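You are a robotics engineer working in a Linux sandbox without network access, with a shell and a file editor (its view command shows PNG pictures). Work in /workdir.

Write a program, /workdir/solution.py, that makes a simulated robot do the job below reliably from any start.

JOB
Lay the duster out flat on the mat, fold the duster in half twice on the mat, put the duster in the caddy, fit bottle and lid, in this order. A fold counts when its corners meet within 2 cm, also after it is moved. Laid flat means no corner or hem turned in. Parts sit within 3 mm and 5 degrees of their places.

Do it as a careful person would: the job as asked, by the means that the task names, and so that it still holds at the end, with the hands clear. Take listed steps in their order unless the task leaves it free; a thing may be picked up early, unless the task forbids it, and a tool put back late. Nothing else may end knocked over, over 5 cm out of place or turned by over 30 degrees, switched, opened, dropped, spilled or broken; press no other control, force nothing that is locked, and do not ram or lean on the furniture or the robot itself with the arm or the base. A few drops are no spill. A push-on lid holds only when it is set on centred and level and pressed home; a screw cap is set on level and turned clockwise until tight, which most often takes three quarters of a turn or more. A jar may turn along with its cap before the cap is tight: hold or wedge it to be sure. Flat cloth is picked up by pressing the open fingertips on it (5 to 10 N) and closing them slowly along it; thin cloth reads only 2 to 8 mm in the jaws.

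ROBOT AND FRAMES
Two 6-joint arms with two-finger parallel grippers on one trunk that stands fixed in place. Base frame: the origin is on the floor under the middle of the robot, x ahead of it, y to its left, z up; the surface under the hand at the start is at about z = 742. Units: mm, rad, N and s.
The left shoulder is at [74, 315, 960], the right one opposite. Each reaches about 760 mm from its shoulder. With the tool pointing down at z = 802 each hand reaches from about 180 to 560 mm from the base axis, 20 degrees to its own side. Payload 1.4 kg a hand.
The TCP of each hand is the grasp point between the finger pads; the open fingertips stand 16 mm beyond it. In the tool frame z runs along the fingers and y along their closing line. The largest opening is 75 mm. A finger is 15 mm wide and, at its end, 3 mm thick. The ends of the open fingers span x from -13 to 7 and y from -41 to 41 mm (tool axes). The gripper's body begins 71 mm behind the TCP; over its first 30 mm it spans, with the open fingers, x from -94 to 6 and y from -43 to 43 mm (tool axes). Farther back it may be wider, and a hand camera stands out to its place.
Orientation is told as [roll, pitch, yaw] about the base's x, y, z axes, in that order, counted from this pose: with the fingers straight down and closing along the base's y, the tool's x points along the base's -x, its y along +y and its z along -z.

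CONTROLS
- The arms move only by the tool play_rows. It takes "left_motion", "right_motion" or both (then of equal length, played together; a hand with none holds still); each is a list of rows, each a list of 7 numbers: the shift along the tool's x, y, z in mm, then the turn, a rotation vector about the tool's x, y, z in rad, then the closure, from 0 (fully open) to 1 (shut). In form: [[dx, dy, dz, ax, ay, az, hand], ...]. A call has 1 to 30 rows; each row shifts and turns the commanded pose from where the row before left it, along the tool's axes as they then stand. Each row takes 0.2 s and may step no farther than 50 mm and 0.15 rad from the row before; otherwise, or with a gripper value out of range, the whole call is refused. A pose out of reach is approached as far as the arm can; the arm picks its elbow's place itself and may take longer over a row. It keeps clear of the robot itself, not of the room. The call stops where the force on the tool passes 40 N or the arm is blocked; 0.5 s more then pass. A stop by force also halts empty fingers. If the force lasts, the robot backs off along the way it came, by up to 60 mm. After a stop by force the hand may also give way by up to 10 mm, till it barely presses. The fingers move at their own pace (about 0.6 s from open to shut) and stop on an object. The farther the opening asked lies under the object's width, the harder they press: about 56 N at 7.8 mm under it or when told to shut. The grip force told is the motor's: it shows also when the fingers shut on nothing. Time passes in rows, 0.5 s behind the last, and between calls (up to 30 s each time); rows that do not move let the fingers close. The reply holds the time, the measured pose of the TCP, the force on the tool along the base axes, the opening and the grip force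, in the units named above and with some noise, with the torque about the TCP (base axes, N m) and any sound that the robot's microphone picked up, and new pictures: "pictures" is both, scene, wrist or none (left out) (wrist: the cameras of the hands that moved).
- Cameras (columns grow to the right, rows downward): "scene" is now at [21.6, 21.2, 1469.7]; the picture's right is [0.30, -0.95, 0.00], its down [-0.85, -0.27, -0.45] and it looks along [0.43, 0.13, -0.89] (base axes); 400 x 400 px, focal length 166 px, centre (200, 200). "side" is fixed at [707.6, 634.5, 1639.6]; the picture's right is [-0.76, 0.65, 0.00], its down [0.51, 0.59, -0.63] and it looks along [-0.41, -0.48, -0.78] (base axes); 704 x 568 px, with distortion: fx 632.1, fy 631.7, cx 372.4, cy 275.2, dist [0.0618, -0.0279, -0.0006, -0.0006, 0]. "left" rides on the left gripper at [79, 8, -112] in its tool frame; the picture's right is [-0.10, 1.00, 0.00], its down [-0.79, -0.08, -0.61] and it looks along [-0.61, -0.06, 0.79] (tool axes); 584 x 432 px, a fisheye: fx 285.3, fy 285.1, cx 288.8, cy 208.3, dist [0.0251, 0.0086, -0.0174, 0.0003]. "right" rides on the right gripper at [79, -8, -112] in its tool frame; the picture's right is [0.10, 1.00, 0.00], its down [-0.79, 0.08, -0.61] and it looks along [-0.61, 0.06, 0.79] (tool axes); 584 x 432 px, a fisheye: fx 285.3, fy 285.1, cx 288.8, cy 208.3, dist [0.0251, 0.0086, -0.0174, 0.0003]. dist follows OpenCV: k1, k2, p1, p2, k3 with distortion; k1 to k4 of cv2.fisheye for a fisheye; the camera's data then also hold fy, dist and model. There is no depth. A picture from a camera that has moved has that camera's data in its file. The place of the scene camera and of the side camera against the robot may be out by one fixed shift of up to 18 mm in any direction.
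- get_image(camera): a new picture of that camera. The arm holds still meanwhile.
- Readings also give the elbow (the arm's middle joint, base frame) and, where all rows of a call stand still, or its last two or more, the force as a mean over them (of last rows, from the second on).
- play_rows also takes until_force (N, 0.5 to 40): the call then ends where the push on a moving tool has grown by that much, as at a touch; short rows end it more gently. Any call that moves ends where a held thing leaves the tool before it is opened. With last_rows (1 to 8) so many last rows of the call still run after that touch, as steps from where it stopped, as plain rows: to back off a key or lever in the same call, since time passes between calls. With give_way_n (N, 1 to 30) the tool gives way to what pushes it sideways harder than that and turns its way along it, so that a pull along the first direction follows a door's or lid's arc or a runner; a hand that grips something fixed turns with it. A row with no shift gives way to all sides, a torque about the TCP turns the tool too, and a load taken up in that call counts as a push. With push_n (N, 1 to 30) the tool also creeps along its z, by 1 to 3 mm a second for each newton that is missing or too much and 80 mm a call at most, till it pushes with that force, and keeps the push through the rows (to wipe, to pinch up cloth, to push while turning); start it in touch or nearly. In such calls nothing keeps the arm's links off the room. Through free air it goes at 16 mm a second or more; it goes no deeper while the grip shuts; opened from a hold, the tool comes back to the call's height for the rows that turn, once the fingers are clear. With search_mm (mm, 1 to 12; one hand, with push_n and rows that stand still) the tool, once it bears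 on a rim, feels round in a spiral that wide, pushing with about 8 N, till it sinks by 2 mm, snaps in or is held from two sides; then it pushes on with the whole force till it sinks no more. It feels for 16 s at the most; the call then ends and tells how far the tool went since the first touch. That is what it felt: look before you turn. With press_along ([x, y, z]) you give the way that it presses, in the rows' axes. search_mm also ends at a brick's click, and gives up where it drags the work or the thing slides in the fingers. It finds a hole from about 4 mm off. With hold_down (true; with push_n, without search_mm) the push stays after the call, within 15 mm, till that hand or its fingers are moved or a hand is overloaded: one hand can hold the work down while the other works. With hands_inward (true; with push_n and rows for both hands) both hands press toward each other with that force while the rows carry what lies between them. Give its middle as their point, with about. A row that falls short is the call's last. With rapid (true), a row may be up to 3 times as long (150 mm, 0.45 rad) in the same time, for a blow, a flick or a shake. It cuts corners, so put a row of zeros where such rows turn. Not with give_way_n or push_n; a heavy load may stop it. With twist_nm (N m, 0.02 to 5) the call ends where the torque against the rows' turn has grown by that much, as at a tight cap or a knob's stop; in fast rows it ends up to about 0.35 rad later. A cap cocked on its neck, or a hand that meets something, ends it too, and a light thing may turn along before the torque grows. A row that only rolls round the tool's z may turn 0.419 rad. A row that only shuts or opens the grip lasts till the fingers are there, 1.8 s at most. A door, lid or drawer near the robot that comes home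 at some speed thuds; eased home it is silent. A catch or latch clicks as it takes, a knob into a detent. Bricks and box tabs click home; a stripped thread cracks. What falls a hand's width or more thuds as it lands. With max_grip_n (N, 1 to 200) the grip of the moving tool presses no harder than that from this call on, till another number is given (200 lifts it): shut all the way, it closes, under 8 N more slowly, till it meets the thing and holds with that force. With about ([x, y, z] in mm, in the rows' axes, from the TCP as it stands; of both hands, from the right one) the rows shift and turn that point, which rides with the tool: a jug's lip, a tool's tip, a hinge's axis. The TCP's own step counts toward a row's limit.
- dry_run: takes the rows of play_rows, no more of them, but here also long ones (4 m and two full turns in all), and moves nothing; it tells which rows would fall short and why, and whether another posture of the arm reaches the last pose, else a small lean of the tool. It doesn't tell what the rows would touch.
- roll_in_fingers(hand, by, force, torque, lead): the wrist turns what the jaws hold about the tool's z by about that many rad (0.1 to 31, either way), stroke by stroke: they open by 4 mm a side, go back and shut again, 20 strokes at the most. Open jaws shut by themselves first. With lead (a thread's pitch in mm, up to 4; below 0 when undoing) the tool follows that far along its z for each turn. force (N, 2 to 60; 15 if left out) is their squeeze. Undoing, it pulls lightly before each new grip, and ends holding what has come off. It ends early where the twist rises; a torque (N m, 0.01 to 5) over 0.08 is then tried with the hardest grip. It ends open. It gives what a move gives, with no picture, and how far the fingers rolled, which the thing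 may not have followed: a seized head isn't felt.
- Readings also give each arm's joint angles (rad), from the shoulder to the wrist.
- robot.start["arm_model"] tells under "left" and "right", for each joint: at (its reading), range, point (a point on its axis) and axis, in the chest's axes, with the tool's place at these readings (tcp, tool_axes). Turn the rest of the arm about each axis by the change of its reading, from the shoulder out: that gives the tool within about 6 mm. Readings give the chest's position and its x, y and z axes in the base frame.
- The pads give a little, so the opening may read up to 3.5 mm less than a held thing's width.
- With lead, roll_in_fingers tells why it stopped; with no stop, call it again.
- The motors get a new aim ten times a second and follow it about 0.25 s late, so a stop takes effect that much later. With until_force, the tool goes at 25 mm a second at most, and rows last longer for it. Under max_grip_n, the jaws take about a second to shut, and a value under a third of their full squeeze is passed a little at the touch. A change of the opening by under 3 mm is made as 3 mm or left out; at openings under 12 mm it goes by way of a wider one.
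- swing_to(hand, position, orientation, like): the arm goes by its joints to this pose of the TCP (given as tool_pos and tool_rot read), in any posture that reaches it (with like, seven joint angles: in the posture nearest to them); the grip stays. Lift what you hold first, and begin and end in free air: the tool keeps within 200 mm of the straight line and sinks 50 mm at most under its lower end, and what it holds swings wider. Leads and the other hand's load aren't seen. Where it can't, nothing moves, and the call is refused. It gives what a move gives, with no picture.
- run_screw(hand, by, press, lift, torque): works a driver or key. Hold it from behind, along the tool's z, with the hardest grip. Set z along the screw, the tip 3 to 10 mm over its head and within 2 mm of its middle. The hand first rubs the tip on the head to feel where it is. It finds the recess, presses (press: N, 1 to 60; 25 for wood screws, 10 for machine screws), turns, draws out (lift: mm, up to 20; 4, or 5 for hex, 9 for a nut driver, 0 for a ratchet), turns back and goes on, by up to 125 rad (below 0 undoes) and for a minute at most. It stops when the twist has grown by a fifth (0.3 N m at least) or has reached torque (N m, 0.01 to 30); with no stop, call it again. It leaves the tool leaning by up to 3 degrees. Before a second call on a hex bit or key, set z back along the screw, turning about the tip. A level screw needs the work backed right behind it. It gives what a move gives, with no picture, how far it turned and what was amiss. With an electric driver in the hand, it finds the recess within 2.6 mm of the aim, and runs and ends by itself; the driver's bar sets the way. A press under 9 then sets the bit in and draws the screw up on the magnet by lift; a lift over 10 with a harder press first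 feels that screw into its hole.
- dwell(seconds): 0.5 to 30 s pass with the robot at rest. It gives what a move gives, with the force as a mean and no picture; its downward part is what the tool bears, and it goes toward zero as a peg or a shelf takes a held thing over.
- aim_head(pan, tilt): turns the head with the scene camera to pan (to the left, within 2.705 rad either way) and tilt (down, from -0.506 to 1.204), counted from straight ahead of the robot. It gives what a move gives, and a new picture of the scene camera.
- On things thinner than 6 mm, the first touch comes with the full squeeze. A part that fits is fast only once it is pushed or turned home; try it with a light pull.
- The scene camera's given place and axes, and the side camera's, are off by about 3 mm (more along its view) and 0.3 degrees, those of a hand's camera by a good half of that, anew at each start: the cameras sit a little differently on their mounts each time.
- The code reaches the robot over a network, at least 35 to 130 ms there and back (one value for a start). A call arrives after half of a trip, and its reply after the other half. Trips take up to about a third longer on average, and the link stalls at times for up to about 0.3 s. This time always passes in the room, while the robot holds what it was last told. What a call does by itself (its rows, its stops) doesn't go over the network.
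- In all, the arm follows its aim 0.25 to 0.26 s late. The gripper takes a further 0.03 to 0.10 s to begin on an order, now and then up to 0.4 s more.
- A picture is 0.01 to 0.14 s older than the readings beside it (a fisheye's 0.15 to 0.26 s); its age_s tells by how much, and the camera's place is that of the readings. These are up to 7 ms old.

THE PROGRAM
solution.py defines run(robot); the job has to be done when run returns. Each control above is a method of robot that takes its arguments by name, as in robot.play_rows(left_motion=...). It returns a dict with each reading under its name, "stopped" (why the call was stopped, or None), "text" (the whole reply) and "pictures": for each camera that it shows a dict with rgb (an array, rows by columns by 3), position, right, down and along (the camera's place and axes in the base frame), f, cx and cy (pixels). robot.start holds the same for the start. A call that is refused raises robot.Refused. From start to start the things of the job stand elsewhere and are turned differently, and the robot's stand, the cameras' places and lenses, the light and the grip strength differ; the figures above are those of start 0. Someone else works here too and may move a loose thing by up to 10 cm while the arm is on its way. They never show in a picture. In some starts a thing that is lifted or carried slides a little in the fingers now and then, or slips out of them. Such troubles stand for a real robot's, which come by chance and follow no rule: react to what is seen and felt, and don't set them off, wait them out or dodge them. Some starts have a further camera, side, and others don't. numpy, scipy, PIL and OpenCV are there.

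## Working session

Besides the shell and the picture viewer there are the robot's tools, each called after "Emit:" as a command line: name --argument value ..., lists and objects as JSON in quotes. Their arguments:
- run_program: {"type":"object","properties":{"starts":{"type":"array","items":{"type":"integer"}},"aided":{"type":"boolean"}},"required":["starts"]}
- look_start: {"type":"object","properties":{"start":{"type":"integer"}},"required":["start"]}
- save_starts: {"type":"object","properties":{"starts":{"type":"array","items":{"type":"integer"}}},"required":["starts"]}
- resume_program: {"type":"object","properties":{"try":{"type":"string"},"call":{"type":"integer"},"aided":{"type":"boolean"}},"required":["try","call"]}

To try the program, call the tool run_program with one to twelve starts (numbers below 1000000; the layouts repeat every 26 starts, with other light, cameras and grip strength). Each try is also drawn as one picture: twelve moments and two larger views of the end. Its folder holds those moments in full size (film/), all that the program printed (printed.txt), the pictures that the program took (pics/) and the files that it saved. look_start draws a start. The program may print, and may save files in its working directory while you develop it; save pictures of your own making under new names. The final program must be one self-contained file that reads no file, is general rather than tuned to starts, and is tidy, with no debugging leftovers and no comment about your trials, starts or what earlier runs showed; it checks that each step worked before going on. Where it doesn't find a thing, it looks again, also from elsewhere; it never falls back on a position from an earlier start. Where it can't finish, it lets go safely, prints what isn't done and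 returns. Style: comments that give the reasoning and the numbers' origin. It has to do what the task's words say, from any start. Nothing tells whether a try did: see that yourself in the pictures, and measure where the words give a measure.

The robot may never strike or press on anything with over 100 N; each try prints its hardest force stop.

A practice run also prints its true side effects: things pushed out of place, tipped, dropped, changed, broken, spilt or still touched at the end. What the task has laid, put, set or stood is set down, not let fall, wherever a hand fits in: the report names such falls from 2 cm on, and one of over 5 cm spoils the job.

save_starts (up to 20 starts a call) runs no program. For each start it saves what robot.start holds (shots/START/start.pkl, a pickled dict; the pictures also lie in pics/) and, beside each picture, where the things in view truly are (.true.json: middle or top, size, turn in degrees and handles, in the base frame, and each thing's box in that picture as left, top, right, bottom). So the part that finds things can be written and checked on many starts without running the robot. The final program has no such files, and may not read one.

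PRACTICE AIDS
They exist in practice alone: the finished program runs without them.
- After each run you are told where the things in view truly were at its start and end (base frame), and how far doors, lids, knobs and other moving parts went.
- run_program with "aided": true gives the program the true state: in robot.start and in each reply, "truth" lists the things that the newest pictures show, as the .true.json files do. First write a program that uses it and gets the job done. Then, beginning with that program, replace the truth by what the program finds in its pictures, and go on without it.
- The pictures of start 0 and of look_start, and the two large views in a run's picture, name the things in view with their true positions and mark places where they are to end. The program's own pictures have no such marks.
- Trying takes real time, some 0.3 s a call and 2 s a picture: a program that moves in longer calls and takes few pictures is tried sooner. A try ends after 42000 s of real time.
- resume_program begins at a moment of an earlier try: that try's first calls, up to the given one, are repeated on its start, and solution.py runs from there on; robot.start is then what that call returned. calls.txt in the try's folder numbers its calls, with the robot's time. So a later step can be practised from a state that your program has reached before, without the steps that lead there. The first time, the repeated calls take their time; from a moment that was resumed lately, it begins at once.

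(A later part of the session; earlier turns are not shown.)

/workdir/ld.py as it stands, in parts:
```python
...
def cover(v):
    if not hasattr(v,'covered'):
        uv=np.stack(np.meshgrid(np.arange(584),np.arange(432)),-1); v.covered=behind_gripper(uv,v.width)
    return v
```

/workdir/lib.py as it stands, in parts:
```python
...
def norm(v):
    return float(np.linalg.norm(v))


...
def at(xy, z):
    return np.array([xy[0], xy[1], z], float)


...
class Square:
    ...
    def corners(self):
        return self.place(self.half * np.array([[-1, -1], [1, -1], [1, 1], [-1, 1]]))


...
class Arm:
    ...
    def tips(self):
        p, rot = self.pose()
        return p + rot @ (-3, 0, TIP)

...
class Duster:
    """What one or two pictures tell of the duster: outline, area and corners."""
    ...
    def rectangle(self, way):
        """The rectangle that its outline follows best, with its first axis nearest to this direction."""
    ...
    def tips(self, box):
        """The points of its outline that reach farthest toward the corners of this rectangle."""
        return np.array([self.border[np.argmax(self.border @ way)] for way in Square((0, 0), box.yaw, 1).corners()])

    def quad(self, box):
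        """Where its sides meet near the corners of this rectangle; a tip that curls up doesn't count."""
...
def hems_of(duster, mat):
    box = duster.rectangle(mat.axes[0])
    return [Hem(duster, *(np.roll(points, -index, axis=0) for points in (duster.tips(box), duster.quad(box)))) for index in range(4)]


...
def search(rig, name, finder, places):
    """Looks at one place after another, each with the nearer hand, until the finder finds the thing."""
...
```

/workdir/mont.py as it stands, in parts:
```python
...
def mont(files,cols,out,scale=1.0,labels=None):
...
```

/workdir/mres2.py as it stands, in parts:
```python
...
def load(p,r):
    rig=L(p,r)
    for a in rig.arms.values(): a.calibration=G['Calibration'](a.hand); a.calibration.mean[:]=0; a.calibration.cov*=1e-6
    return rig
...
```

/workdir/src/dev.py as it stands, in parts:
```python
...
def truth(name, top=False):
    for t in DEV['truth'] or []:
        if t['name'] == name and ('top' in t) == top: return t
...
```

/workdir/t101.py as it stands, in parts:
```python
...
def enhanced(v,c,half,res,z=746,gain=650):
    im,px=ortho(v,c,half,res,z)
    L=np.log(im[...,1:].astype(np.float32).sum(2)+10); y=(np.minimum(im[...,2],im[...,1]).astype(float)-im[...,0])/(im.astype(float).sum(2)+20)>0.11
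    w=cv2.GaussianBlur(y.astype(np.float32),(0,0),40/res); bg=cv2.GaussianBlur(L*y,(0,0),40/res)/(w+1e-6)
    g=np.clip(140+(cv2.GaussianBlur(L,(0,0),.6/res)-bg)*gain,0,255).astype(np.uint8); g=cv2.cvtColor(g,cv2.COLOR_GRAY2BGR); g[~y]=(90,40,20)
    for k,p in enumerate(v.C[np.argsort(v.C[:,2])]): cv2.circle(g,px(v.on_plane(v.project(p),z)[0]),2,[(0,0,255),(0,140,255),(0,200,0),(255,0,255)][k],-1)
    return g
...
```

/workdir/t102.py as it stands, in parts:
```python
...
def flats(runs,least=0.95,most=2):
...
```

```bash
cd /workdir; cat > t123.py <<'E'
from t102 import *
import pickle
rows=[]
for vs in flats(['047','050','052','053','056'],0.962):
    v=vs[0]; C=v.C
    try: du=Duster([cover(x) for x in vs],v.mat.centre)
    except Failed: continue
    box=du.rectangle(np.array([1.,0])); Q=du.quad(box); T=du.tips(box)
    H=hems_of(du,v.mat)
    for j,q in enumerate(Q):
        cut=np.linalg.norm(du.border-q,axis=1).min(); k=np.argmin(np.linalg.norm(C[:,:2]-q,axis=1)); d=norm(C[k]-at(q,744))
        near=[c for c in du.corners if norm(c.tip[:2]-q)<30]
        c=max(near,key=lambda c:c.quality) if near else None
        rows.append(dict(name=v.name,j=j,k=k,cut=cut,d=d,z=C[k,2]-742,q=c.quality if c else 0,tz=c.tip[2]-742 if c else np.nan,blunt=c.blunt if c else np.nan,crease=c.creases if c else np.nan,boxcut=np.linalg.norm(du.border-box.corners()[j],axis=1).min(),spread=du.spread,flaw=max(h.flaw for h in H)))
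pickle.dump(rows,open('tips.pkl','wb'))
E
python3 t123.py; python3 - <<'E'
import pickle,numpy as np
R=pickle.load(open('/workdir/tips.pkl','rb')); print(len(R))
for r in sorted(R,key=lambda r:-r['d']):
    if r['d']>11 or r['cut']>6.5: print('%-12s j%d k%d d %2.0f z %2.0f | cut %4.1f box %4.1f q %.2f tz %4.1f blunt %4.1f crease %.3f sp %.3f flaw %2.0f'%tuple(r[k] for k in 'name j k d z cut boxcut q tz blunt crease spread flaw'.split()))
G=[r for r in R if r['d']<=11]
for k in ('cut','boxcut','q','tz','blunt','crease'): print(k,np.nanpercentile([r[k] for r in G],[1,5,50,95,99]).round(3))
E
```

```text
792
056_120 40   j1 k1 d 42 z  4 | cut 17.9 box 18.4 q 0.54 tz  2.0 blunt  1.9 crease 0.013 sp 0.971 flaw 11
056_120 42   j1 k1 d 41 z  3 | cut 18.3 box 17.6 q 0.40 tz  2.0 blunt  1.4 crease 0.009 sp 0.968 flaw  9
052_88 28    j3 k3 d 33 z 31 | cut 14.2 box 17.7 q 0.07 tz  2.0 blunt  1.5 crease 0.032 sp 0.976 flaw 11
052_88 30    j3 k3 d 32 z 28 | cut  2.6 box  5.1 q 0.19 tz  2.0 blunt  4.1 crease 0.024 sp 0.975 flaw 11
056_120 44   j1 k1 d 32 z  1 | cut 10.0 box 11.7 q 0.00 tz  nan blunt  nan crease nan sp 0.980 flaw 10
052_88 32    j3 k3 d 29 z 28 | cut 12.3 box 11.2 q 0.09 tz 24.3 blunt  3.4 crease 0.017 sp 0.970 flaw  8
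052_88 34    j3 k3 d 28 z 28 | cut 13.9 box 15.8 q 0.24 tz 23.4 blunt  8.7 crease 0.018 sp 0.972 flaw 12
050_76 60    j3 k1 d 27 z 19 | cut 14.0 box 18.1 q 0.08 tz  2.0 blunt  0.9 crease 0.015 sp 0.979 flaw  9
047_66 84    j1 k3 d 27 z 18 | cut 13.4 box 12.8 q 0.38 tz 13.7 blunt  3.5 crease 0.021 sp 0.974 flaw  7
050_76 62    j3 k1 d 27 z 19 | cut  8.8 box 10.1 q 0.19 tz  6.5 blunt  2.0 crease 0.021 sp 0.974 flaw  7
050_79 86    j3 k3 d 26 z  1 | cut 14.2 box 20.6 q 0.34 tz  6.5 blunt  3.0 crease 0.022 sp 0.973 flaw 10
047_66 82    j1 k3 d 26 z 18 | cut 15.3 box 12.0 q 0.39 tz 10.0 blunt  2.0 crease 0.011 sp 0.973 flaw  5
056_112 30   j0 k3 d 25 z 19 | cut 15.0 box 17.0 q 0.21 tz 14.2 blunt  1.9 crease 0.012 sp 0.983 flaw  6
056_112 32   j0 k3 d 24 z 21 | cut 12.4 box 11.0 q 0.20 tz 22.4 blunt  5.0 crease 0.010 sp 0.984 flaw  8
056_112 42   j1 k3 d 24 z 21 | cut  9.4 box  8.0 q 0.27 tz  7.0 blunt  4.0 crease 0.021 sp 0.983 flaw  8
052_91 30    j1 k3 d 23 z 24 | cut  8.7 box 13.3 q 0.62 tz 22.0 blunt  3.8 crease 0.015 sp 0.987 flaw  7
056_112 34   j0 k3 d 23 z 21 | cut 11.4 box 12.4 q 0.30 tz 13.2 blunt  3.0 crease 0.010 sp 0.984 flaw  9
052_88 34    j1 k1 d 23 z  1 | cut 15.1 box  9.7 q 0.18 tz  2.8 blunt  1.6 crease 0.008 sp 0.972 flaw 12
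053_106 28   j1 k1 d 23 z  1 | cut 13.3 box 10.1 q 0.26 tz  2.0 blunt  1.4 crease 0.007 sp 0.990 flaw  3
053_106 22   j1 k1 d 23 z  1 | cut 13.8 box 16.3 q 0.14 tz  4.3 blunt  1.3 crease 0.013 sp 0.971 flaw  7
047_69 75    j2 k3 d 22 z 20 | cut 13.0 box 17.1 q 0.46 tz 17.9 blunt  2.1 crease 0.023 sp 0.969 flaw 13
056_112 38   j0 k3 d 22 z 20 | cut 11.2 box 12.5 q 0.28 tz 20.1 blunt  4.8 crease 0.011 sp 0.981 flaw  7
053_106 20   j1 k1 d 22 z  1 | cut 13.9 box 12.5 q 0.23 tz  6.4 blunt  1.6 crease 0.007 sp 0.975 flaw  6
053_106 26   j1 k1 d 22 z  1 | cut 13.5 box  9.7 q 0.22 tz  9.5 blunt  2.2 crease 0.007 sp 0.992 flaw  5
056_112 44   j1 k3 d 22 z 21 | cut  9.9 box  8.9 q 0.20 tz  2.0 blunt  3.9 crease 0.023 sp 0.986 flaw  6
047_69 69    j2 k3 d 22 z 20 | cut 10.1 box 12.6 q 0.48 tz 19.1 blunt  1.4 crease 0.028 sp 0.966 flaw 12
052_97 85    j1 k1 d 22 z  1 | cut 16.1 box 14.3 q 0.20 tz  3.8 blunt  3.8 crease 0.007 sp 0.967 flaw  9
052_88 28    j1 k1 d 21 z  1 | cut 14.2 box 12.3 q 0.21 tz  4.9 blunt  0.8 crease 0.011 sp 0.976 flaw 11
053_106 24   j1 k1 d 21 z  1 | cut 13.6 box  9.9 q 0.22 tz  2.7 blunt  2.6 crease 0.007 sp 0.985 flaw  6
056_112 36   j0 k3 d 21 z 19 | cut  9.5 box 11.4 q 0.39 tz 14.0 blunt  4.5 crease 0.012 sp 0.985 flaw  8
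052_90 25    j3 k3 d 21 z 19 | cut 11.7 box  9.0 q 0.54 tz 16.1 blunt  2.4 crease 0.010 sp 0.992 flaw  4
050_78 61    j2 k3 d 21 z 18 | cut  7.4 box 12.2 q 0.14 tz 16.9 blunt  4.1 crease 0.029 sp 0.977 flaw  9
053_106 18   j1 k1 d 21 z  1 | cut 13.3 box 12.8 q 0.23 tz  6.5 blunt  2.3 crease 0.007 sp 0.969 flaw 10
053_103 27   j3 k0 d 20 z 19 | cut  8.5 box 13.7 q 0.30 tz  2.0 blunt  3.9 crease 0.013 sp 0.979 flaw 10
053_106 36   j1 k1 d 20 z  1 | cut 12.6 box 10.2 q 0.21 tz  4.0 blunt  2.0 crease 0.007 sp 0.982 flaw 11
052_88 30    j1 k1 d 20 z  1 | cut 14.1 box 12.8 q 0.17 tz  3.3 blunt  1.0 crease 0.007 sp 0.975 flaw 11
050_79 82    j3 k3 d 20 z  1 | cut  6.5 box 15.2 q 0.27 tz  2.0 blunt  3.2 crease 0.034 sp 0.972 flaw 11
052_97 29    j2 k1 d 20 z  1 | cut 12.2 box  7.6 q 0.30 tz  2.0 blunt  0.8 crease 0.007 sp 0.967 flaw 10
047_68 67    j2 k1 d 20 z 11 | cut 12.4 box 11.1 q 0.18 tz  6.2 blunt  3.1 crease 0.022 sp 0.979 flaw 10
047_69 30    j2 k1 d 19 z 18 | cut  6.7 box  7.5 q 0.28 tz 13.0 blunt  3.8 crease 0.022 sp 0.975 flaw 15
053_106 38   j1 k1 d 19 z  1 | cut 11.9 box 11.9 q 0.38 tz  7.2 blunt  2.4 crease 0.007 sp 0.984 flaw  5
052_88 32    j1 k1 d 19 z  1 | cut 13.3 box  9.4 q 0.21 tz  2.5 blunt  1.4 crease 0.008 sp 0.970 flaw  8
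052_88 49    j0 k2 d 19 z  1 | cut  7.2 box 14.6 q 0.58 tz  8.2 blunt  3.6 crease 0.025 sp 0.969 flaw 14
053_103 29   j2 k3 d 18 z 11 | cut  9.0 box  8.4 q 0.29 tz  8.8 blunt  3.6 crease 0.015 sp 0.979 flaw  7
053_105 32   j2 k1 d 18 z 17 | cut  6.6 box 13.3 q 0.35 tz 13.9 blunt  1.5 crease 0.035 sp 0.984 flaw  8
053_105 34   j0 k3 d 18 z  1 | cut 12.3 box 12.2 q 0.17 tz  0.4 blunt  0.8 crease 0.014 sp 0.993 flaw  3
047_63 42    j1 k3 d 18 z 18 | cut  6.2 box  4.3 q 0.75 tz 17.2 blunt  2.8 crease 0.012 sp 0.970 flaw  7
052_90 23    j3 k3 d 18 z 16 | cut  9.9 box 13.2 q 0.32 tz 13.5 blunt  1.6 crease 0.019 sp 0.980 flaw 12
053_103 27   j2 k3 d 18 z 11 | cut 11.1 box 11.2 q 0.21 tz -1.8 blunt  2.5 crease 0.011 sp 0.979 flaw 10
053_103 31   j2 k3 d 18 z 11 | cut  9.0 box 10.3 q 0.28 tz  7.5 blunt  3.1 crease 0.017 sp 0.981 flaw  8
047_70 79    j2 k3 d 18 z 14 | cut 10.3 box 12.6 q 0.23 tz 17.7 blunt  3.3 crease 0.022 sp 0.966 flaw 12
053_105 32   j0 k3 d 18 z  1 | cut 11.4 box 10.5 q 0.17 tz  1.9 blunt  1.8 crease 0.013 sp 0.984 flaw  8
047_73 77    j3 k1 d 18 z 19 | cut  2.6 box  6.3 q 0.76 tz 19.5 blunt  1.7 crease 0.012 sp 0.985 flaw  7
053_103 33   j2 k3 d 17 z 11 | cut 10.9 box 12.1 q 0.13 tz  2.0 blunt  3.9 crease 0.013 sp 0.989 flaw  4
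050_76 62    j2 k0 d 17 z 17 | cut  7.2 box  7.7 q 0.59 tz 12.6 blunt  2.2 crease 0.021 sp 0.974 flaw  7
050_85 23    j0 k2 d 17 z  1 | cut  3.5 box 14.0 q 0.50 tz  1.8 blunt  3.6 crease 0.021 sp 0.966 flaw 15
047_66 82    j2 k0 d 17 z 16 | cut  4.6 box  4.6 q 0.85 tz 14.1 blunt  1.6 crease 0.023 sp 0.973 flaw  5
047_73 79    j3 k1 d 16 z 18 | cut  6.5 box  8.3 q 0.77 tz 16.5 blunt  2.1 crease 0.013 sp 0.991 flaw  4
047_69 32    j2 k1 d 16 z 16 | cut  3.4 box  3.0 q 0.88 tz 12.7 blunt  2.7 crease 0.023 sp 0.998 flaw  9
047_68 24    j1 k3 d 16 z 10 | cut 11.8 box 11.9 q 0.16 tz 15.4 blunt  4.0 crease 0.008 sp 0.979 flaw  6
047_69 77    j2 k3 d 16 z 17 | cut  1.7 box  3.0 q 0.10 tz  2.0 blunt  3.5 crease 0.024 sp 0.990 flaw  4
047_70 81    j2 k3 d 16 z 15 | cut  9.7 box 13.3 q 0.30 tz 13.8 blunt  2.4 crease 0.018 sp 0.984 flaw  7
047_66 84    j2 k0 d 16 z 16 | cut  7.7 box  9.3 q 0.68 tz 12.6 blunt  2.0 crease 0.020 sp 0.974 flaw  7
050_76 60    j2 k0 d 16 z 16 | cut  6.9 box  7.2 q 0.70 tz 15.4 blunt  2.1 crease 0.019 sp 0.979 flaw  9
050_83 66    j1 k1 d 15 z  1 | cut 12.1 box 13.5 q 0.32 tz  4.0 blunt  2.9 crease 0.019 sp 0.993 flaw  4
050_84 28    j2 k3 d 15 z 14 | cut  5.5 box  3.9 q 0.38 tz  2.0 blunt  2.6 crease 0.022 sp 0.991 flaw  5
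050_78 65    j2 k3 d 14 z 10 | cut  7.3 box 10.0 q 0.31 tz  9.6 blunt  5.5 crease 0.026 sp 0.986 flaw  5
050_78 63    j2 k3 d 14 z 12 | cut 10.9 box 17.1 q 0.12 tz 13.8 blunt  3.1 crease 0.020 sp 0.967 flaw  7
047_70 20    j1 k1 d 14 z 14 | cut  0.6 box  0.4 q 0.88 tz  2.0 blunt  4.2 crease 0.011 sp 0.973 flaw 13
047_68 26    j1 k3 d 13 z 10 | cut  4.8 box  4.6 q 0.90 tz  2.0 blunt  2.7 crease 0.008 sp 0.991 flaw  4
050_75 33    j1 k3 d 13 z  1 | cut  9.6 box  7.0 q 0.25 tz  4.0 blunt  2.0 crease 0.012 sp 0.982 flaw  5
050_75 37    j1 k3 d 13 z  1 | cut  8.8 box  4.0 q 0.19 tz  2.0 blunt  1.1 crease 0.012 sp 0.989 flaw  4
047_73 38    j1 k0 d 13 z 12 | cut  4.9 box  2.3 q 0.94 tz 10.9 blunt  2.1 crease 0.016 sp 0.985 flaw  5
056_111 25   j2 k0 d 13 z 14 | cut  4.4 box  3.8 q 0.85 tz  9.7 blunt  1.1 crease 0.016 sp 0.988 flaw  5
050_75 53    j1 k3 d 13 z  1 | cut 10.0 box  8.3 q 0.19 tz  8.1 blunt  0.5 crease 0.008 sp 0.985 flaw  4
052_97 31    j2 k1 d 13 z  1 | cut 11.4 box  9.7 q 0.24 tz 11.1 blunt  1.5 crease 0.014 sp 0.988 flaw  4
050_75 49    j1 k3 d 13 z  1 | cut  6.3 box  6.6 q 0.19 tz  2.0 blunt  1.1 crease 0.008 sp 0.969 flaw  8
047_73 36    j1 k0 d 13 z 14 | cut  7.4 box  9.2 q 0.38 tz  2.0 blunt  2.3 crease 0.019 sp 0.966 flaw 15
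047_68 67    j3 k0 d 13 z 12 | cut  1.7 box  1.6 q 0.43 tz  7.9 blunt  3.2 crease 0.022 sp 0.979 flaw 10
047_69 30    j1 k0 d 13 z 13 | cut  4.2 box  3.4 q 0.50 tz 12.1 blunt  3.4 crease 0.009 sp 0.975 flaw 15
047_67 20    j0 k1 d 13 z  1 | cut 10.4 box 13.7 q 0.15 tz 10.5 blunt  1.0 crease 0.026 sp 0.984 flaw  9
052_93 35    j3 k0 d 13 z 13 | cut  7.3 box  6.8 q 0.51 tz  9.4 blunt  3.7 crease 0.011 sp 0.983 flaw  7
050_79 84    j3 k3 d 12 z  1 | cut  6.8 box 18.1 q 0.71 tz 12.6 blunt  1.8 crease 0.026 sp 0.979 flaw 13
050_83 64    j1 k1 d 12 z  1 | cut 11.7 box 14.0 q 0.20 tz 10.1 blunt  2.5 crease 0.016 sp 0.977 flaw  9
050_75 31    j1 k3 d 12 z  1 | cut  8.8 box  7.5 q 0.28 tz 12.1 blunt  1.5 crease 0.012 sp 0.970 flaw  9
050_85 23    j2 k0 d 12 z 13 | cut  5.4 box  7.1 q 0.91 tz 11.4 blunt  1.5 crease 0.007 sp 0.966 flaw 15
050_75 35    j1 k3 d 12 z  1 | cut  6.8 box  3.7 q 0.29 tz  2.0 blunt  2.1 crease 0.010 sp 0.984 flaw  4
050_83 54    j1 k1 d 12 z  1 | cut 12.3 box 12.1 q 0.22 tz  0.8 blunt  1.7 crease 0.016 sp 0.969 flaw 10
050_78 28    j0 k3 d 11 z 12 | cut  7.3 box  7.8 q 0.26 tz 12.4 blunt  6.1 crease 0.024 sp 0.985 flaw  7
050_75 47    j1 k3 d 11 z  1 | cut 10.6 box 11.8 q 0.21 tz 12.0 blunt  1.4 crease 0.009 sp 0.966 flaw  8
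050_74 44    j3 k1 d 11 z 12 | cut  6.6 box 10.1 q 0.69 tz 11.8 blunt  3.4 crease 0.022 sp 0.978 flaw  6
053_103 29   j3 k0 d 11 z 13 | cut  2.9 box  2.6 q 0.85 tz  8.8 blunt  2.3 crease 0.012 sp 0.979 flaw  7
047_72 25    j2 k1 d 11 z 13 | cut  2.6 box  3.2 q 0.87 tz 10.8 blunt  3.3 crease 0.014 sp 0.978 flaw  7
050_75 45    j1 k3 d 11 z  1 | cut  9.3 box  7.4 q 0.29 tz  7.5 blunt  1.8 crease 0.010 sp 0.983 flaw  6
052_88 49    j1 k1 d 10 z  1 | cut  7.9 box  5.3 q 0.24 tz  2.0 blunt  1.3 crease 0.011 sp 0.969 flaw 14
056_110 42   j0 k1 d 10 z  2 | cut  8.3 box 18.9 q 0.19 tz  0.8 blunt  1.6 crease 0.022 sp 0.980 flaw 16
050_83 40    j3 k3 d  8 z  1 | cut  8.1 box 10.8 q 0.46 tz 11.2 blunt  3.0 crease 0.018 sp 0.980 flaw  8
050_78 69    j2 k3 d  8 z  8 | cut  6.7 box  9.3 q 0.55 tz 11.2 blunt  4.0 crease 0.025 sp 0.990 flaw  3
050_75 51    j1 k3 d  7 z  1 | cut  7.6 box  9.5 q 0.30 tz  7.6 blunt  2.3 crease 0.008 sp 0.979 flaw 10
053_99 31    j2 k2 d  7 z  1 | cut  8.2 box  6.0 q 0.56 tz  2.0 blunt  2.0 crease 0.006 sp 0.999 flaw  4
056_121 18   j3 k3 d  6 z  1 | cut  6.7 box  3.1 q 0.61 tz  0.6 blunt  1.6 crease 0.019 sp 0.970 flaw 13
056_110 44   j0 k1 d  5 z  2 | cut  6.6 box 17.0 q 0.13 tz  4.2 blunt  0.2 crease 0.049 sp 0.986 flaw 10
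052_96 74    j1 k0 d  5 z  1 | cut  7.2 box  4.6 q 0.14 tz  2.0 blunt  2.9 crease 0.011 sp 0.978 flaw  6
052_96 72    j1 k0 d  5 z  1 | cut  7.3 box  4.7 q 0.25 tz  8.1 blunt  4.0 crease 0.012 sp 0.970 flaw 12
053_99 33    j2 k2 d  4 z  1 | cut  6.7 box  6.2 q 0.47 tz  2.0 blunt  0.7 crease 0.006 sp 0.994 flaw  4
050_78 61    j1 k0 d  3 z  1 | cut  6.7 box  4.8 q 0.44 tz  4.3 blunt  1.5 crease 0.016 sp 0.977 flaw  9
053_99 35    j2 k2 d  2 z  1 | cut  7.9 box  8.7 q 0.61 tz -0.3 blunt  1.9 crease 0.007 sp 0.986 flaw  7
cut [0.385 0.562 2.369 5.161 7.159]
boxcut [ 0.107  0.353  2.347  6.778 11.689]
q [0.203 0.526 0.978 1.    1.   ]
tz [-1.075  0.026  2.25   7.353 10.739]
blunt [0.725 1.06  2.116 3.629 4.463]
crease [0.006 0.007 0.011 0.019 0.029]
```

```bash
cd /workdir; cat > t124.py <<'E'
from t99 import *
from t101 import enhanced
import pickle
def allcloses(pat):
    for d in sorted(glob.glob('runs/05[0-9]_start*')):
        run,s=d[5:8],d.split('start')[1]
        for l in open(d+'/dev.txt'):
            m=re.search(r'CLOSE (\S+) (\d+)',l)
            if m and re.search(pat,m[1]):
                v=load(run,s,int(m[2])); D=norm(v.C.mean(0)-v.p); v.el=np.degrees(np.arcsin(min((v.p[2]-746)/D,1))); v.D=D
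                v.name='%s %s'%(s,m[2]); v.kind=m[1]; v.gap=max(norm(a-b) for a in v.C for b in v.C); v.run=run; v.s=s; v.i=int(m[2]); yield v
if __name__=='__main__':
    V=[v for v in allcloses(sys.argv[1]) if v.el>60]
    V.sort(key=lambda v:v.gap); ims=[];labs=[]
    for v in V[int(sys.argv[2]):int(sys.argv[3])]:
        c=v.C.mean(0)[:2]; cen=np.array(v.truth['duster']['centre'])[:2]+v.off[:2]; c=c+0.3*(cen-c)
        ims.append(enhanced(v,c,60,0.4,748)); labs.append('%s gap %.0f el %.0f D %.0f'%(v.name,v.gap,v.el,v.D))
    print(len(V)); mont(ims,6,'v/a.png',1.0,labs)
E
python3 t124.py packet 0 30
```

```text
38
```

View /workdir/v/a.png

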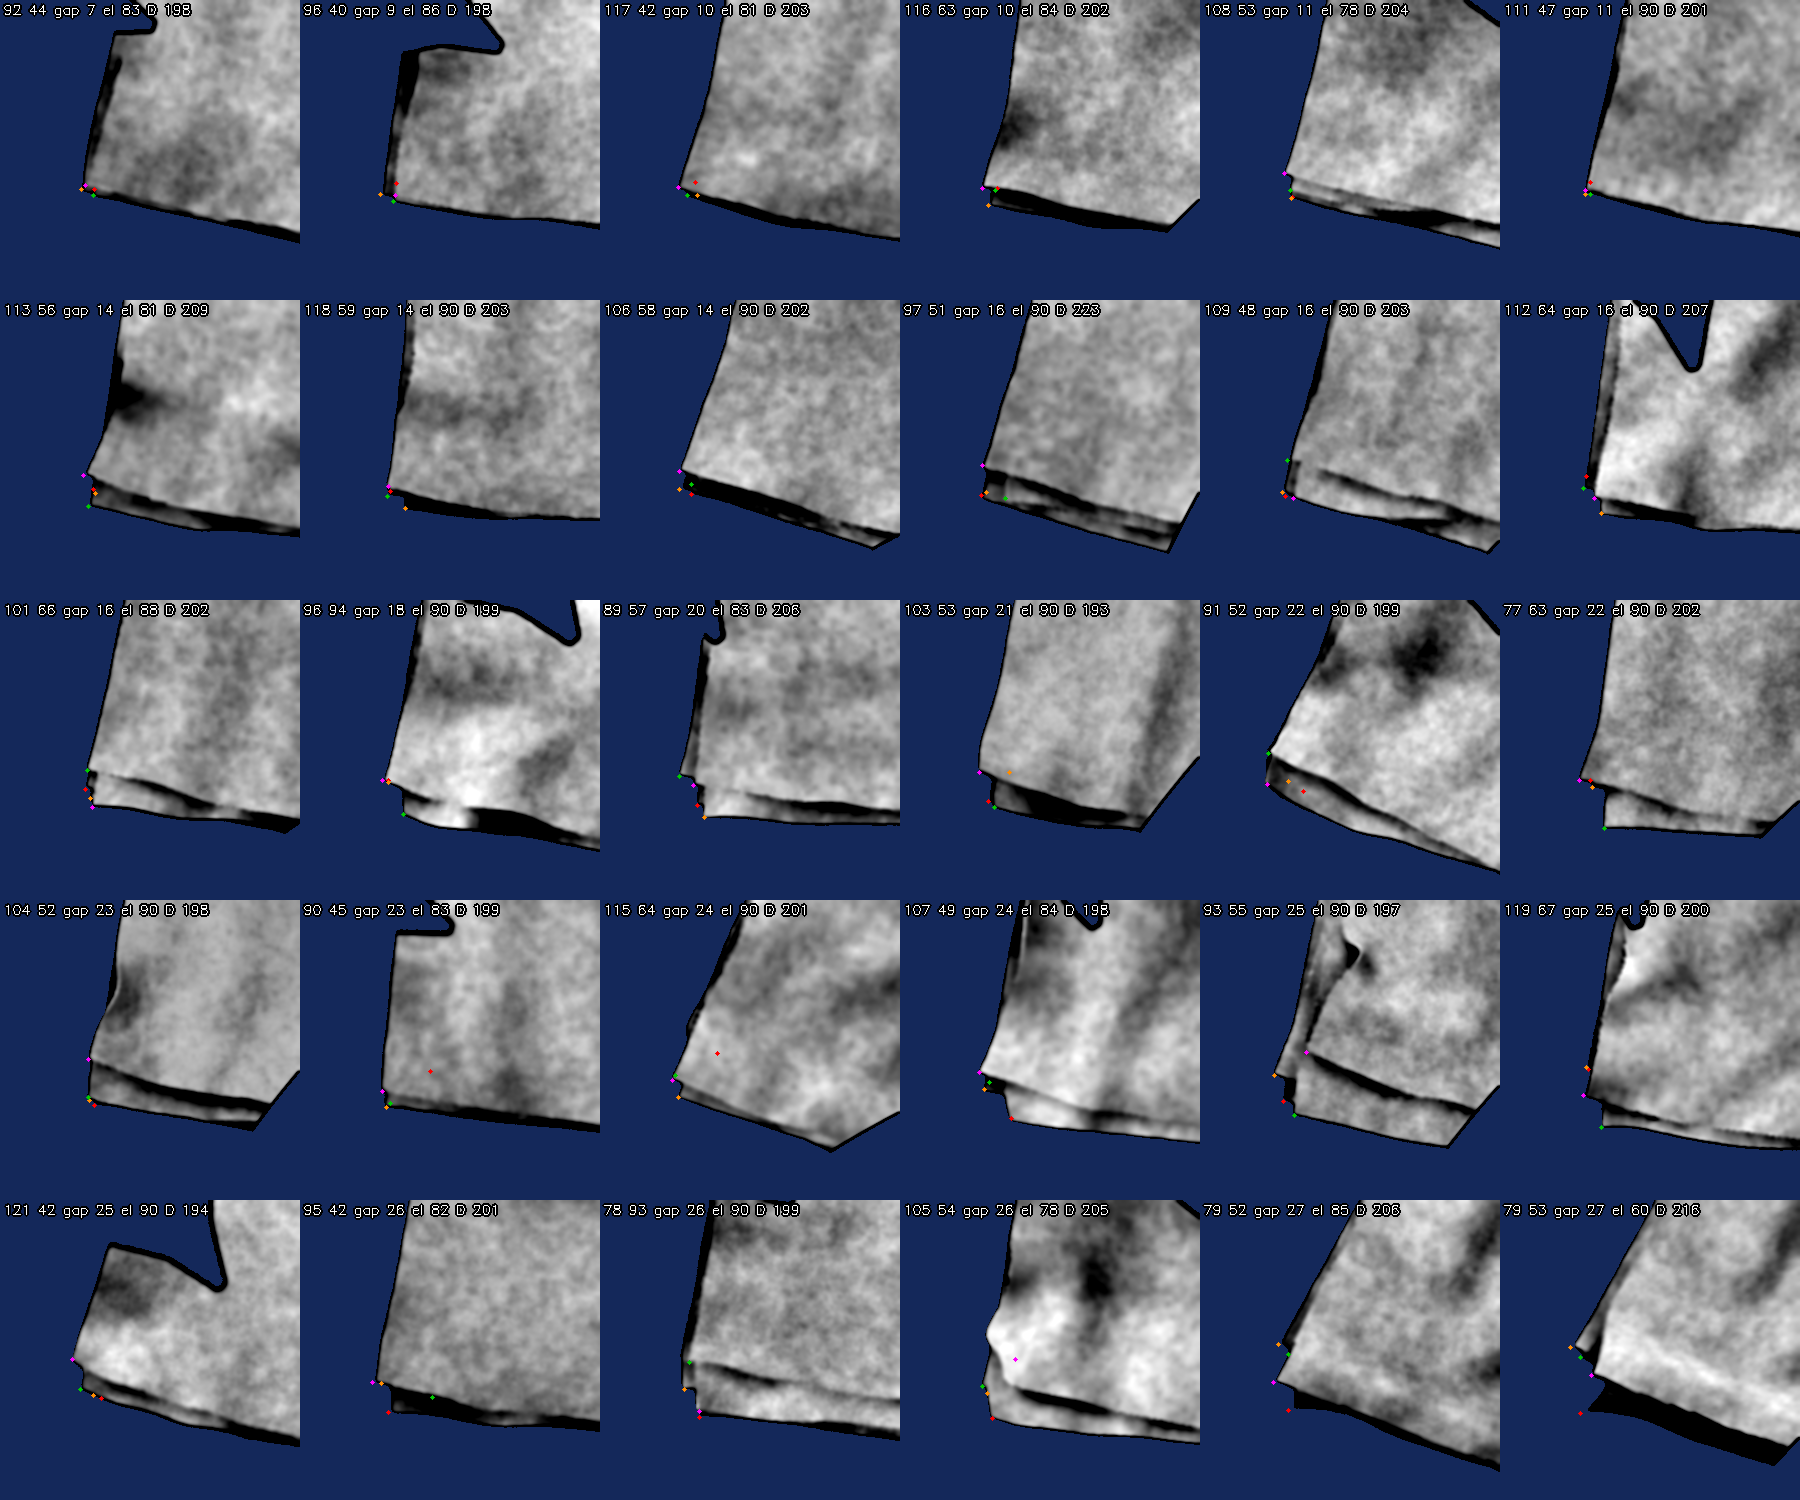

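```bash
cd /workdir; python3 t124.py caddy 0 36
```

```text
40
```

View /workdir/v/a.png

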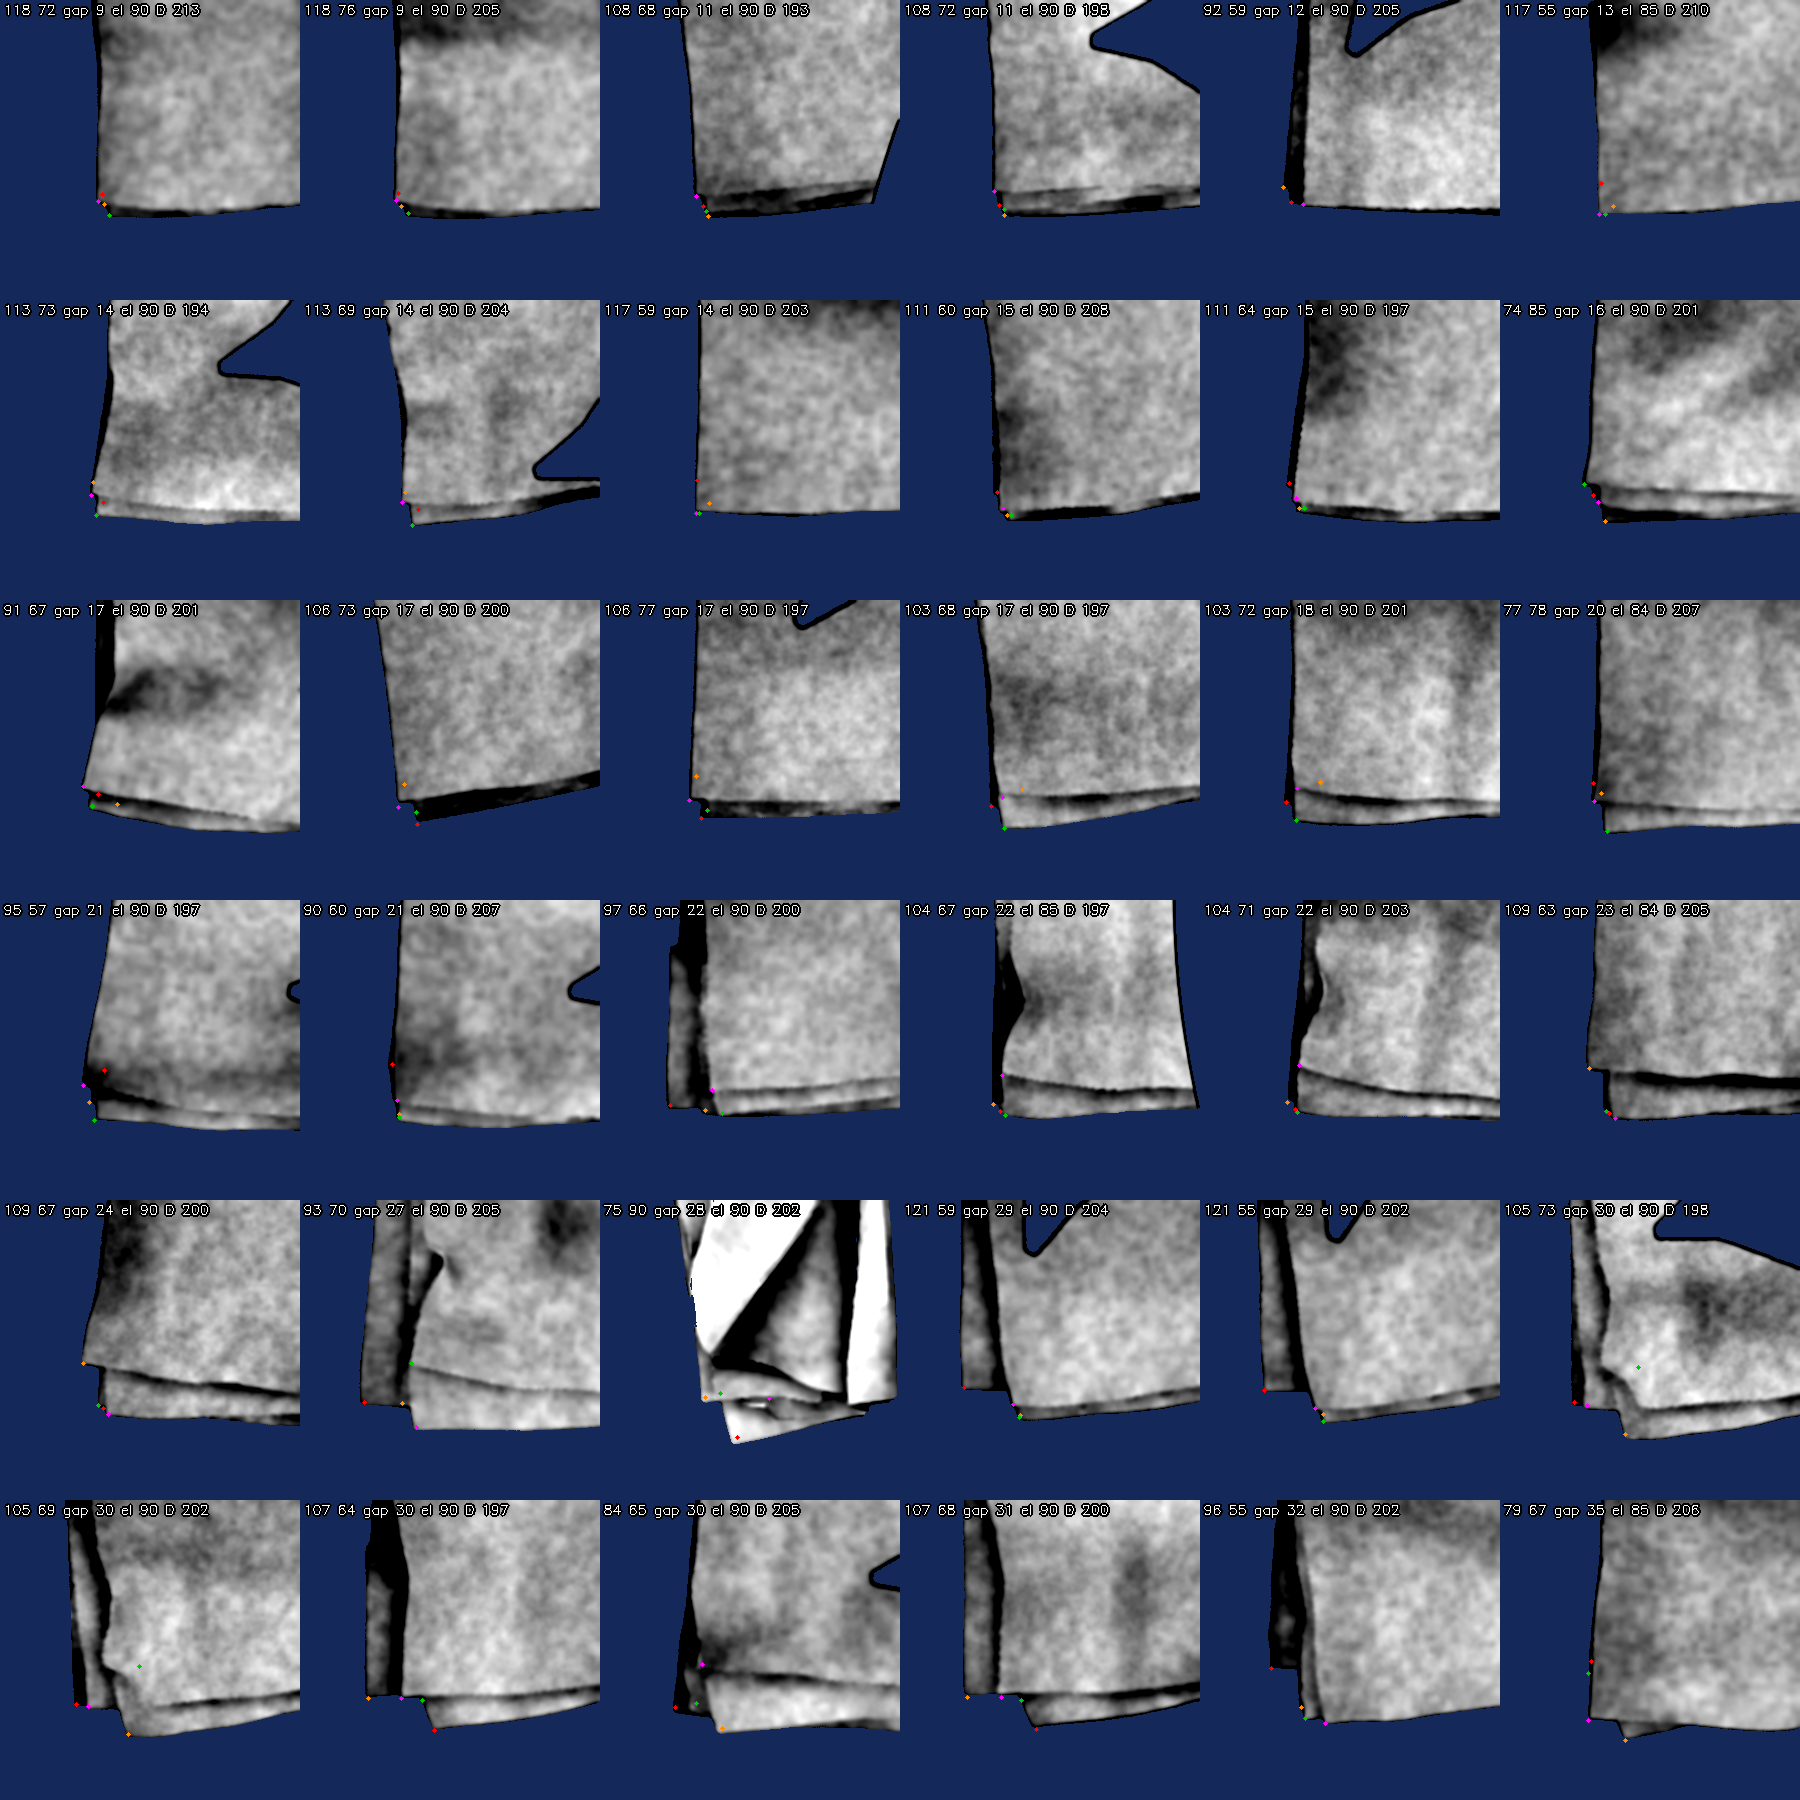

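```bash
cd /workdir; cat src/p04_looking.py; sed -n '/^class View/,/^class /p' src/p02_camera.py | head -80; sed -n '/^class Square/,/^def /p' src/p01_geometry.py | head -60
```

```text
# ----------------------------------------------------------------------------
# Looking
# ----------------------------------------------------------------------------

def scene_view(rig, target):
    """A picture from the head, turned to the target."""
    pan = np.clip(heading(target), -2.7, 2.7)
    tilt = np.clip(np.arctan2(1470 - MAT_Z, norm(target[:2]) - 20), 0, 1.2)   # the head is at z = 1470
    return View(rig.take(rig.robot.aim_head(pan=float(pan), tilt=float(tilt)))["pictures"]["scene"])


def find_mat(view):
    """The mat in a picture from the head, or None."""
    for part in blobs(view.blue(), 300):
        points = view.on_plane(np.argwhere(part)[:, ::-1], MAT_Z)[:, :2]
        centre, size, angle = cv2.minAreaRect(points.astype(np.float32))
        if np.abs(np.array(size) / (2 * MAT_HALF) - 1).max() > 0.15:
            continue
        border = view.on_plane(mat_border(view), MAT_Z)
        first = np.r_[centre, wrap(np.radians(angle), np.pi / 2)]
        border = border[np.abs(Square(first[:2], first[2], MAT_HALF).outside(border)) < 25]
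        if len(border) > 60:
            fit = least_squares(lambda x: Square(x[:2], x[2], MAT_HALF).outside(border), first,
                                loss="soft_l1", f_scale=3, x_scale=[1, 1, 0.005]).x
            return Square(fit[:2], fit[2], MAT_HALF)
    return None


def viewpoint(rig, hand, points, distance, unlike=(), divide=None, wish=-UP):
    """A pose from which the hand's camera sees these points past its shut fingers, looking about along `wish`.

    With `divide`, the arm keeps to its own side of that y, for the other's sake."""
    offset, mount = hand_camera(hand)
    points, now = np.reshape(points, (-1, 3)), rig.angles(hand)
    centre, best = points.mean(0), (np.inf, None)
    home, rng = bearing(hand, centre), rig.chance
    for _ in range(5000):
        rot = turn(rng.uniform(-0.2, 1.0) * at(along(home - np.pi / 2), 0)) @ \
            facing(home + rng.uniform(-2.0, 2.0), rng.uniform(-0.7, 0.3))
        sight = rot @ mount @ unit([rng.uniform(-0.6, 0.6), rng.uniform(-0.5, -0.1), 1])
        eye = centre - sight * distance * rng.uniform(0.85, 1.2)
        p = eye - rot @ offset
        if sight @ wish < 0.7 or (p + TIP * rot[:, 2])[2] < MAT_Z + 55 or not reaches(hand, p, rot):
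            continue
        c = (points - eye) @ rot @ mount
        radius = np.hypot(c[:, 0], c[:, 1]) + 1e-9
        uv = (289, 208) + 285 * c[:, :2] * (np.arctan2(radius, c[:, 2]) / radius)[:, None]
        seen = (uv[:, 1] > 12) & (np.hypot(*(uv - (289, 208)).T) < 275) & ~behind_gripper(uv, 0)
        q = inverse(hand, p, rot)[0]
        cost = 8 * (1 - seen.mean()) + 3 * (1 - sight @ wish) + abs(norm(eye - centre) / distance - 1)
        cost += 0.1 * np.abs(q - now).max() + sum(max(0.0, 1.5 - norm(eye - v.p) / 100) for v in unlike)
        if cost >= best[0]:
            continue
        shape = balls(hand, q)
        if divide is None:
            apart = gap(shape, balls(OTHER[hand], rig.angles(OTHER[hand])))
        else:
            apart = 2 * (SIDE[hand] * (shape[:, 1] - divide) - shape[:, 3]).min()
        if apart > 30 and rig.room_gap(hand, q) > 20:
            best = cost, (p, rot)
    if best[1] is None:
        raise Failed("the %s hand finds no place to look from" % hand)
    return best[1]


def park(rig, hands, still=0):
    goals = {hand: rest_stance(hand) for hand in hands
             if norm(rig.arms[hand].goal[0] - rest_stance(hand).pose(hand)[0]) > 1}
    if goals:
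        rig.swing(goals, still)


def look_at(rig, hands, points, distance, unlike=(), wish=-UP):
    """Moves these empty hands to good viewpoints and takes a picture with each."""
    divide = float(np.clip(np.mean(points, axis=0)[1], -20, 80)) if len(hands) == 2 else None
    poses = {hand: viewpoint(rig, hand, points, distance, unlike, divide, wish) for hand in hands}
    for hand in hands:
        rig.arms[hand].closure = 1.0
    rig.swing(poses, still=3)
    return [rig.look(hand) for hand in hands]


def spread_over(square, z, count=5):
    grid = np.linspace(-1, 1, count)
    return np.array([at(square.place(square.half * np.array([a, b])), z) for a in grid for b in grid])


def leaflet_boxes(mat, foot):
    """The leaflet stands 50 mm or more behind the job's things; it is 265 mm high and leans back by 30 degrees."""
    return {"leaflet up to %d" % top: (Square(mat.place((foot + behind + 500, 0)), mat.yaw, 500), top)
            for behind, top in ((40, 780.0), (64, 830.0), (92, 1010.0))}


def calibrate(rig):
    """Finds the mat, then lets each hand see it from several sides until its pictures hold no surprise."""
    park(rig, SIDE, still=1)
    for target in ((430, 50), (430, 300), (430, -250), (700, 0)):
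        rig.mat = find_mat(scene_view(rig, np.array(target, float)))
        if rig.mat is not None:
            break
    else:
        raise Failed("the mat was not found")
    # Until the things are found, the hands keep above the tallest of them, the bottle.
    rig.room = {"things": (Square(rig.mat.centre, 0, 2000), 846.0), **leaflet_boxes(rig.mat, MAT_HALF)}
    seen, agreed = [], dict.fromkeys(SIDE, 0)
    for _ in range(6):
        seen = seen[-4:] + look_at(rig, SIDE, spread_over(rig.mat, MAT_Z), 430, unlike=seen)
        for hand, view in zip(SIDE, seen[-2:]):
            if view.support < 100 or (agreed[hand] and norm(view.surprise[:3]) > 16):
                rig.arms[hand].calibration, agreed[hand] = Calibration(hand), 0
            else:
                agreed[hand] += 1
        if min(agreed.values()) >= 2:
            break
    else:
        raise Failed("the hands do not see the mat's edges")
    # The head's camera may be out by 18 mm. That now shows as a shift of both arms'
    # bases; moving the mat instead keeps the sums about reach right.
    shift = np.mean([arm.calibration.mean[24:26] for arm in rig.arms.values()], axis=0)
    rig.mat.centre -= shift
    for arm in rig.arms.values():
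        arm.calibration.mean[24:26] -= shift
        arm.goal = arm.pose()
class View:
    """One picture with its lens and its place."""

    def __init__(self, picture):
        self.rgb = np.asarray(picture["rgb"])
        self.p = np.array(picture["position"], float)
        axes = np.array([picture["right"], picture["down"], picture["along"]], float)
        self.rot = Rotation.from_matrix(axes.T).as_matrix()
        self.focal = np.array([picture["f"], picture.get("fy", picture["f"])], float)
        self.centre = np.array([picture["cx"], picture["cy"]], float) - 0.5   # pixel middles are whole numbers here
        self.fisheye = np.array(picture["dist"][:4]) if picture.get("model") == "fisheye" else None
        self.smooth = cv2.GaussianBlur(self.rgb.astype(np.float32), (0, 0), 0.7)
        # Shares of red, green and blue don't depend on the light; the 20 calms the noise in the dark.
        self.share = self.smooth / (self.smooth.sum(2, keepdims=True) + 20)

    def _stretch(self, theta):
        return 1 + sum(k * theta ** (2 * i + 2) for i, k in enumerate(self.fisheye))

    def rays(self, uv):
        """Unit rays of pixels, in the camera's axes."""
        m = (np.reshape(uv, (-1, 2)) - self.centre) / self.focal
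        radius = np.maximum(np.hypot(*m.T), 1e-9)
        theta = np.arctan(radius)
        if self.fisheye is not None:
            for _ in range(8):
                theta = radius / self._stretch(theta)
        return np.c_[m * (np.sin(theta) / radius)[:, None], np.cos(theta)]

    def project(self, points):
        c = (np.reshape(points, (-1, 3)) - self.p) @ self.rot
        radius = np.maximum(np.hypot(c[:, 0], c[:, 1]), 1e-9)
        theta = np.minimum(np.arctan2(radius, c[:, 2]), 1.4)
        out = np.tan(theta) if self.fisheye is None else theta * self._stretch(theta)
        return c[:, :2] * (out / radius)[:, None] * self.focal + self.centre

    def on_plane(self, uv, z):
        d = self.rays(uv) @ self.rot.T
        return self.p + d * ((z - self.p[2]) / np.minimum(d[:, 2], -0.02))[:, None]

    def inside(self, uv, border=3):
        """In the frame and, for a fisheye, in its image circle (radius about 305 px)."""
        rows, cols = self.rgb.shape[:2]
        ok = np.all((uv >= border) & (uv <= np.array([cols, rows]) - 1 - border), axis=-1)
        return ok & (np.linalg.norm(uv - self.centre, axis=-1) < 300 - border)

    # The mat has about 0.3 more blue than red in its shares, the bluish-grey table under 0.08.
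    def blue(self):
        r, g, b = np.moveaxis(self.share, 2, 0)
        return (b - r > 0.16) & (b - g > 0.07)

    def yellowness(self):
        """About 0.3 on the duster, 0 on anything grey, below 0 on the mat and the lid."""
        r, g, b = np.moveaxis(self.share, 2, 0)
        return np.minimum(r, g) - b - np.maximum(r - g - 0.1, 0)

    def yellow(self):
        return self.yellowness() > 0.11

    def cyan(self):
        """0 to 1. Of its excess of blue over red, the mat has about 0.44 in green too, the bottle 0.16 more."""
        r, g, b = np.moveaxis(self.share, 2, 0)
        hue, blue = (g - r) / np.maximum(b - r, 0.01), self.blue()
        mat = np.median(hue[blue]) if blue.sum() > 5000 else 0.44
        return ramp(hue - mat, 0.03, 0.13) * ramp(b - r, 0.09, 0.2) * (hue < 0.85)

    def ridges(self):
        """Thin bright lines stand out here, by about 0.17 for the caddy's rim."""
        shade = np.log(self.rgb.sum(2, dtype=np.float32) + 30)
        return cv2.GaussianBlur(shade, (0, 0), 0.8) - cv2.GaussianBlur(shade, (0, 0), 2.5)

    def red(self):
        r, g, b = np.moveaxis(self.share, 2, 0)
        return (r - g > 0.10) & (g - b < 0.06)

    def grey(self):
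        return np.ptp(self.share, axis=2) < 0.12


def hand_camera(hand):
    """Place and axes of a hand's camera in its tool frame, as the task gives them."""
```

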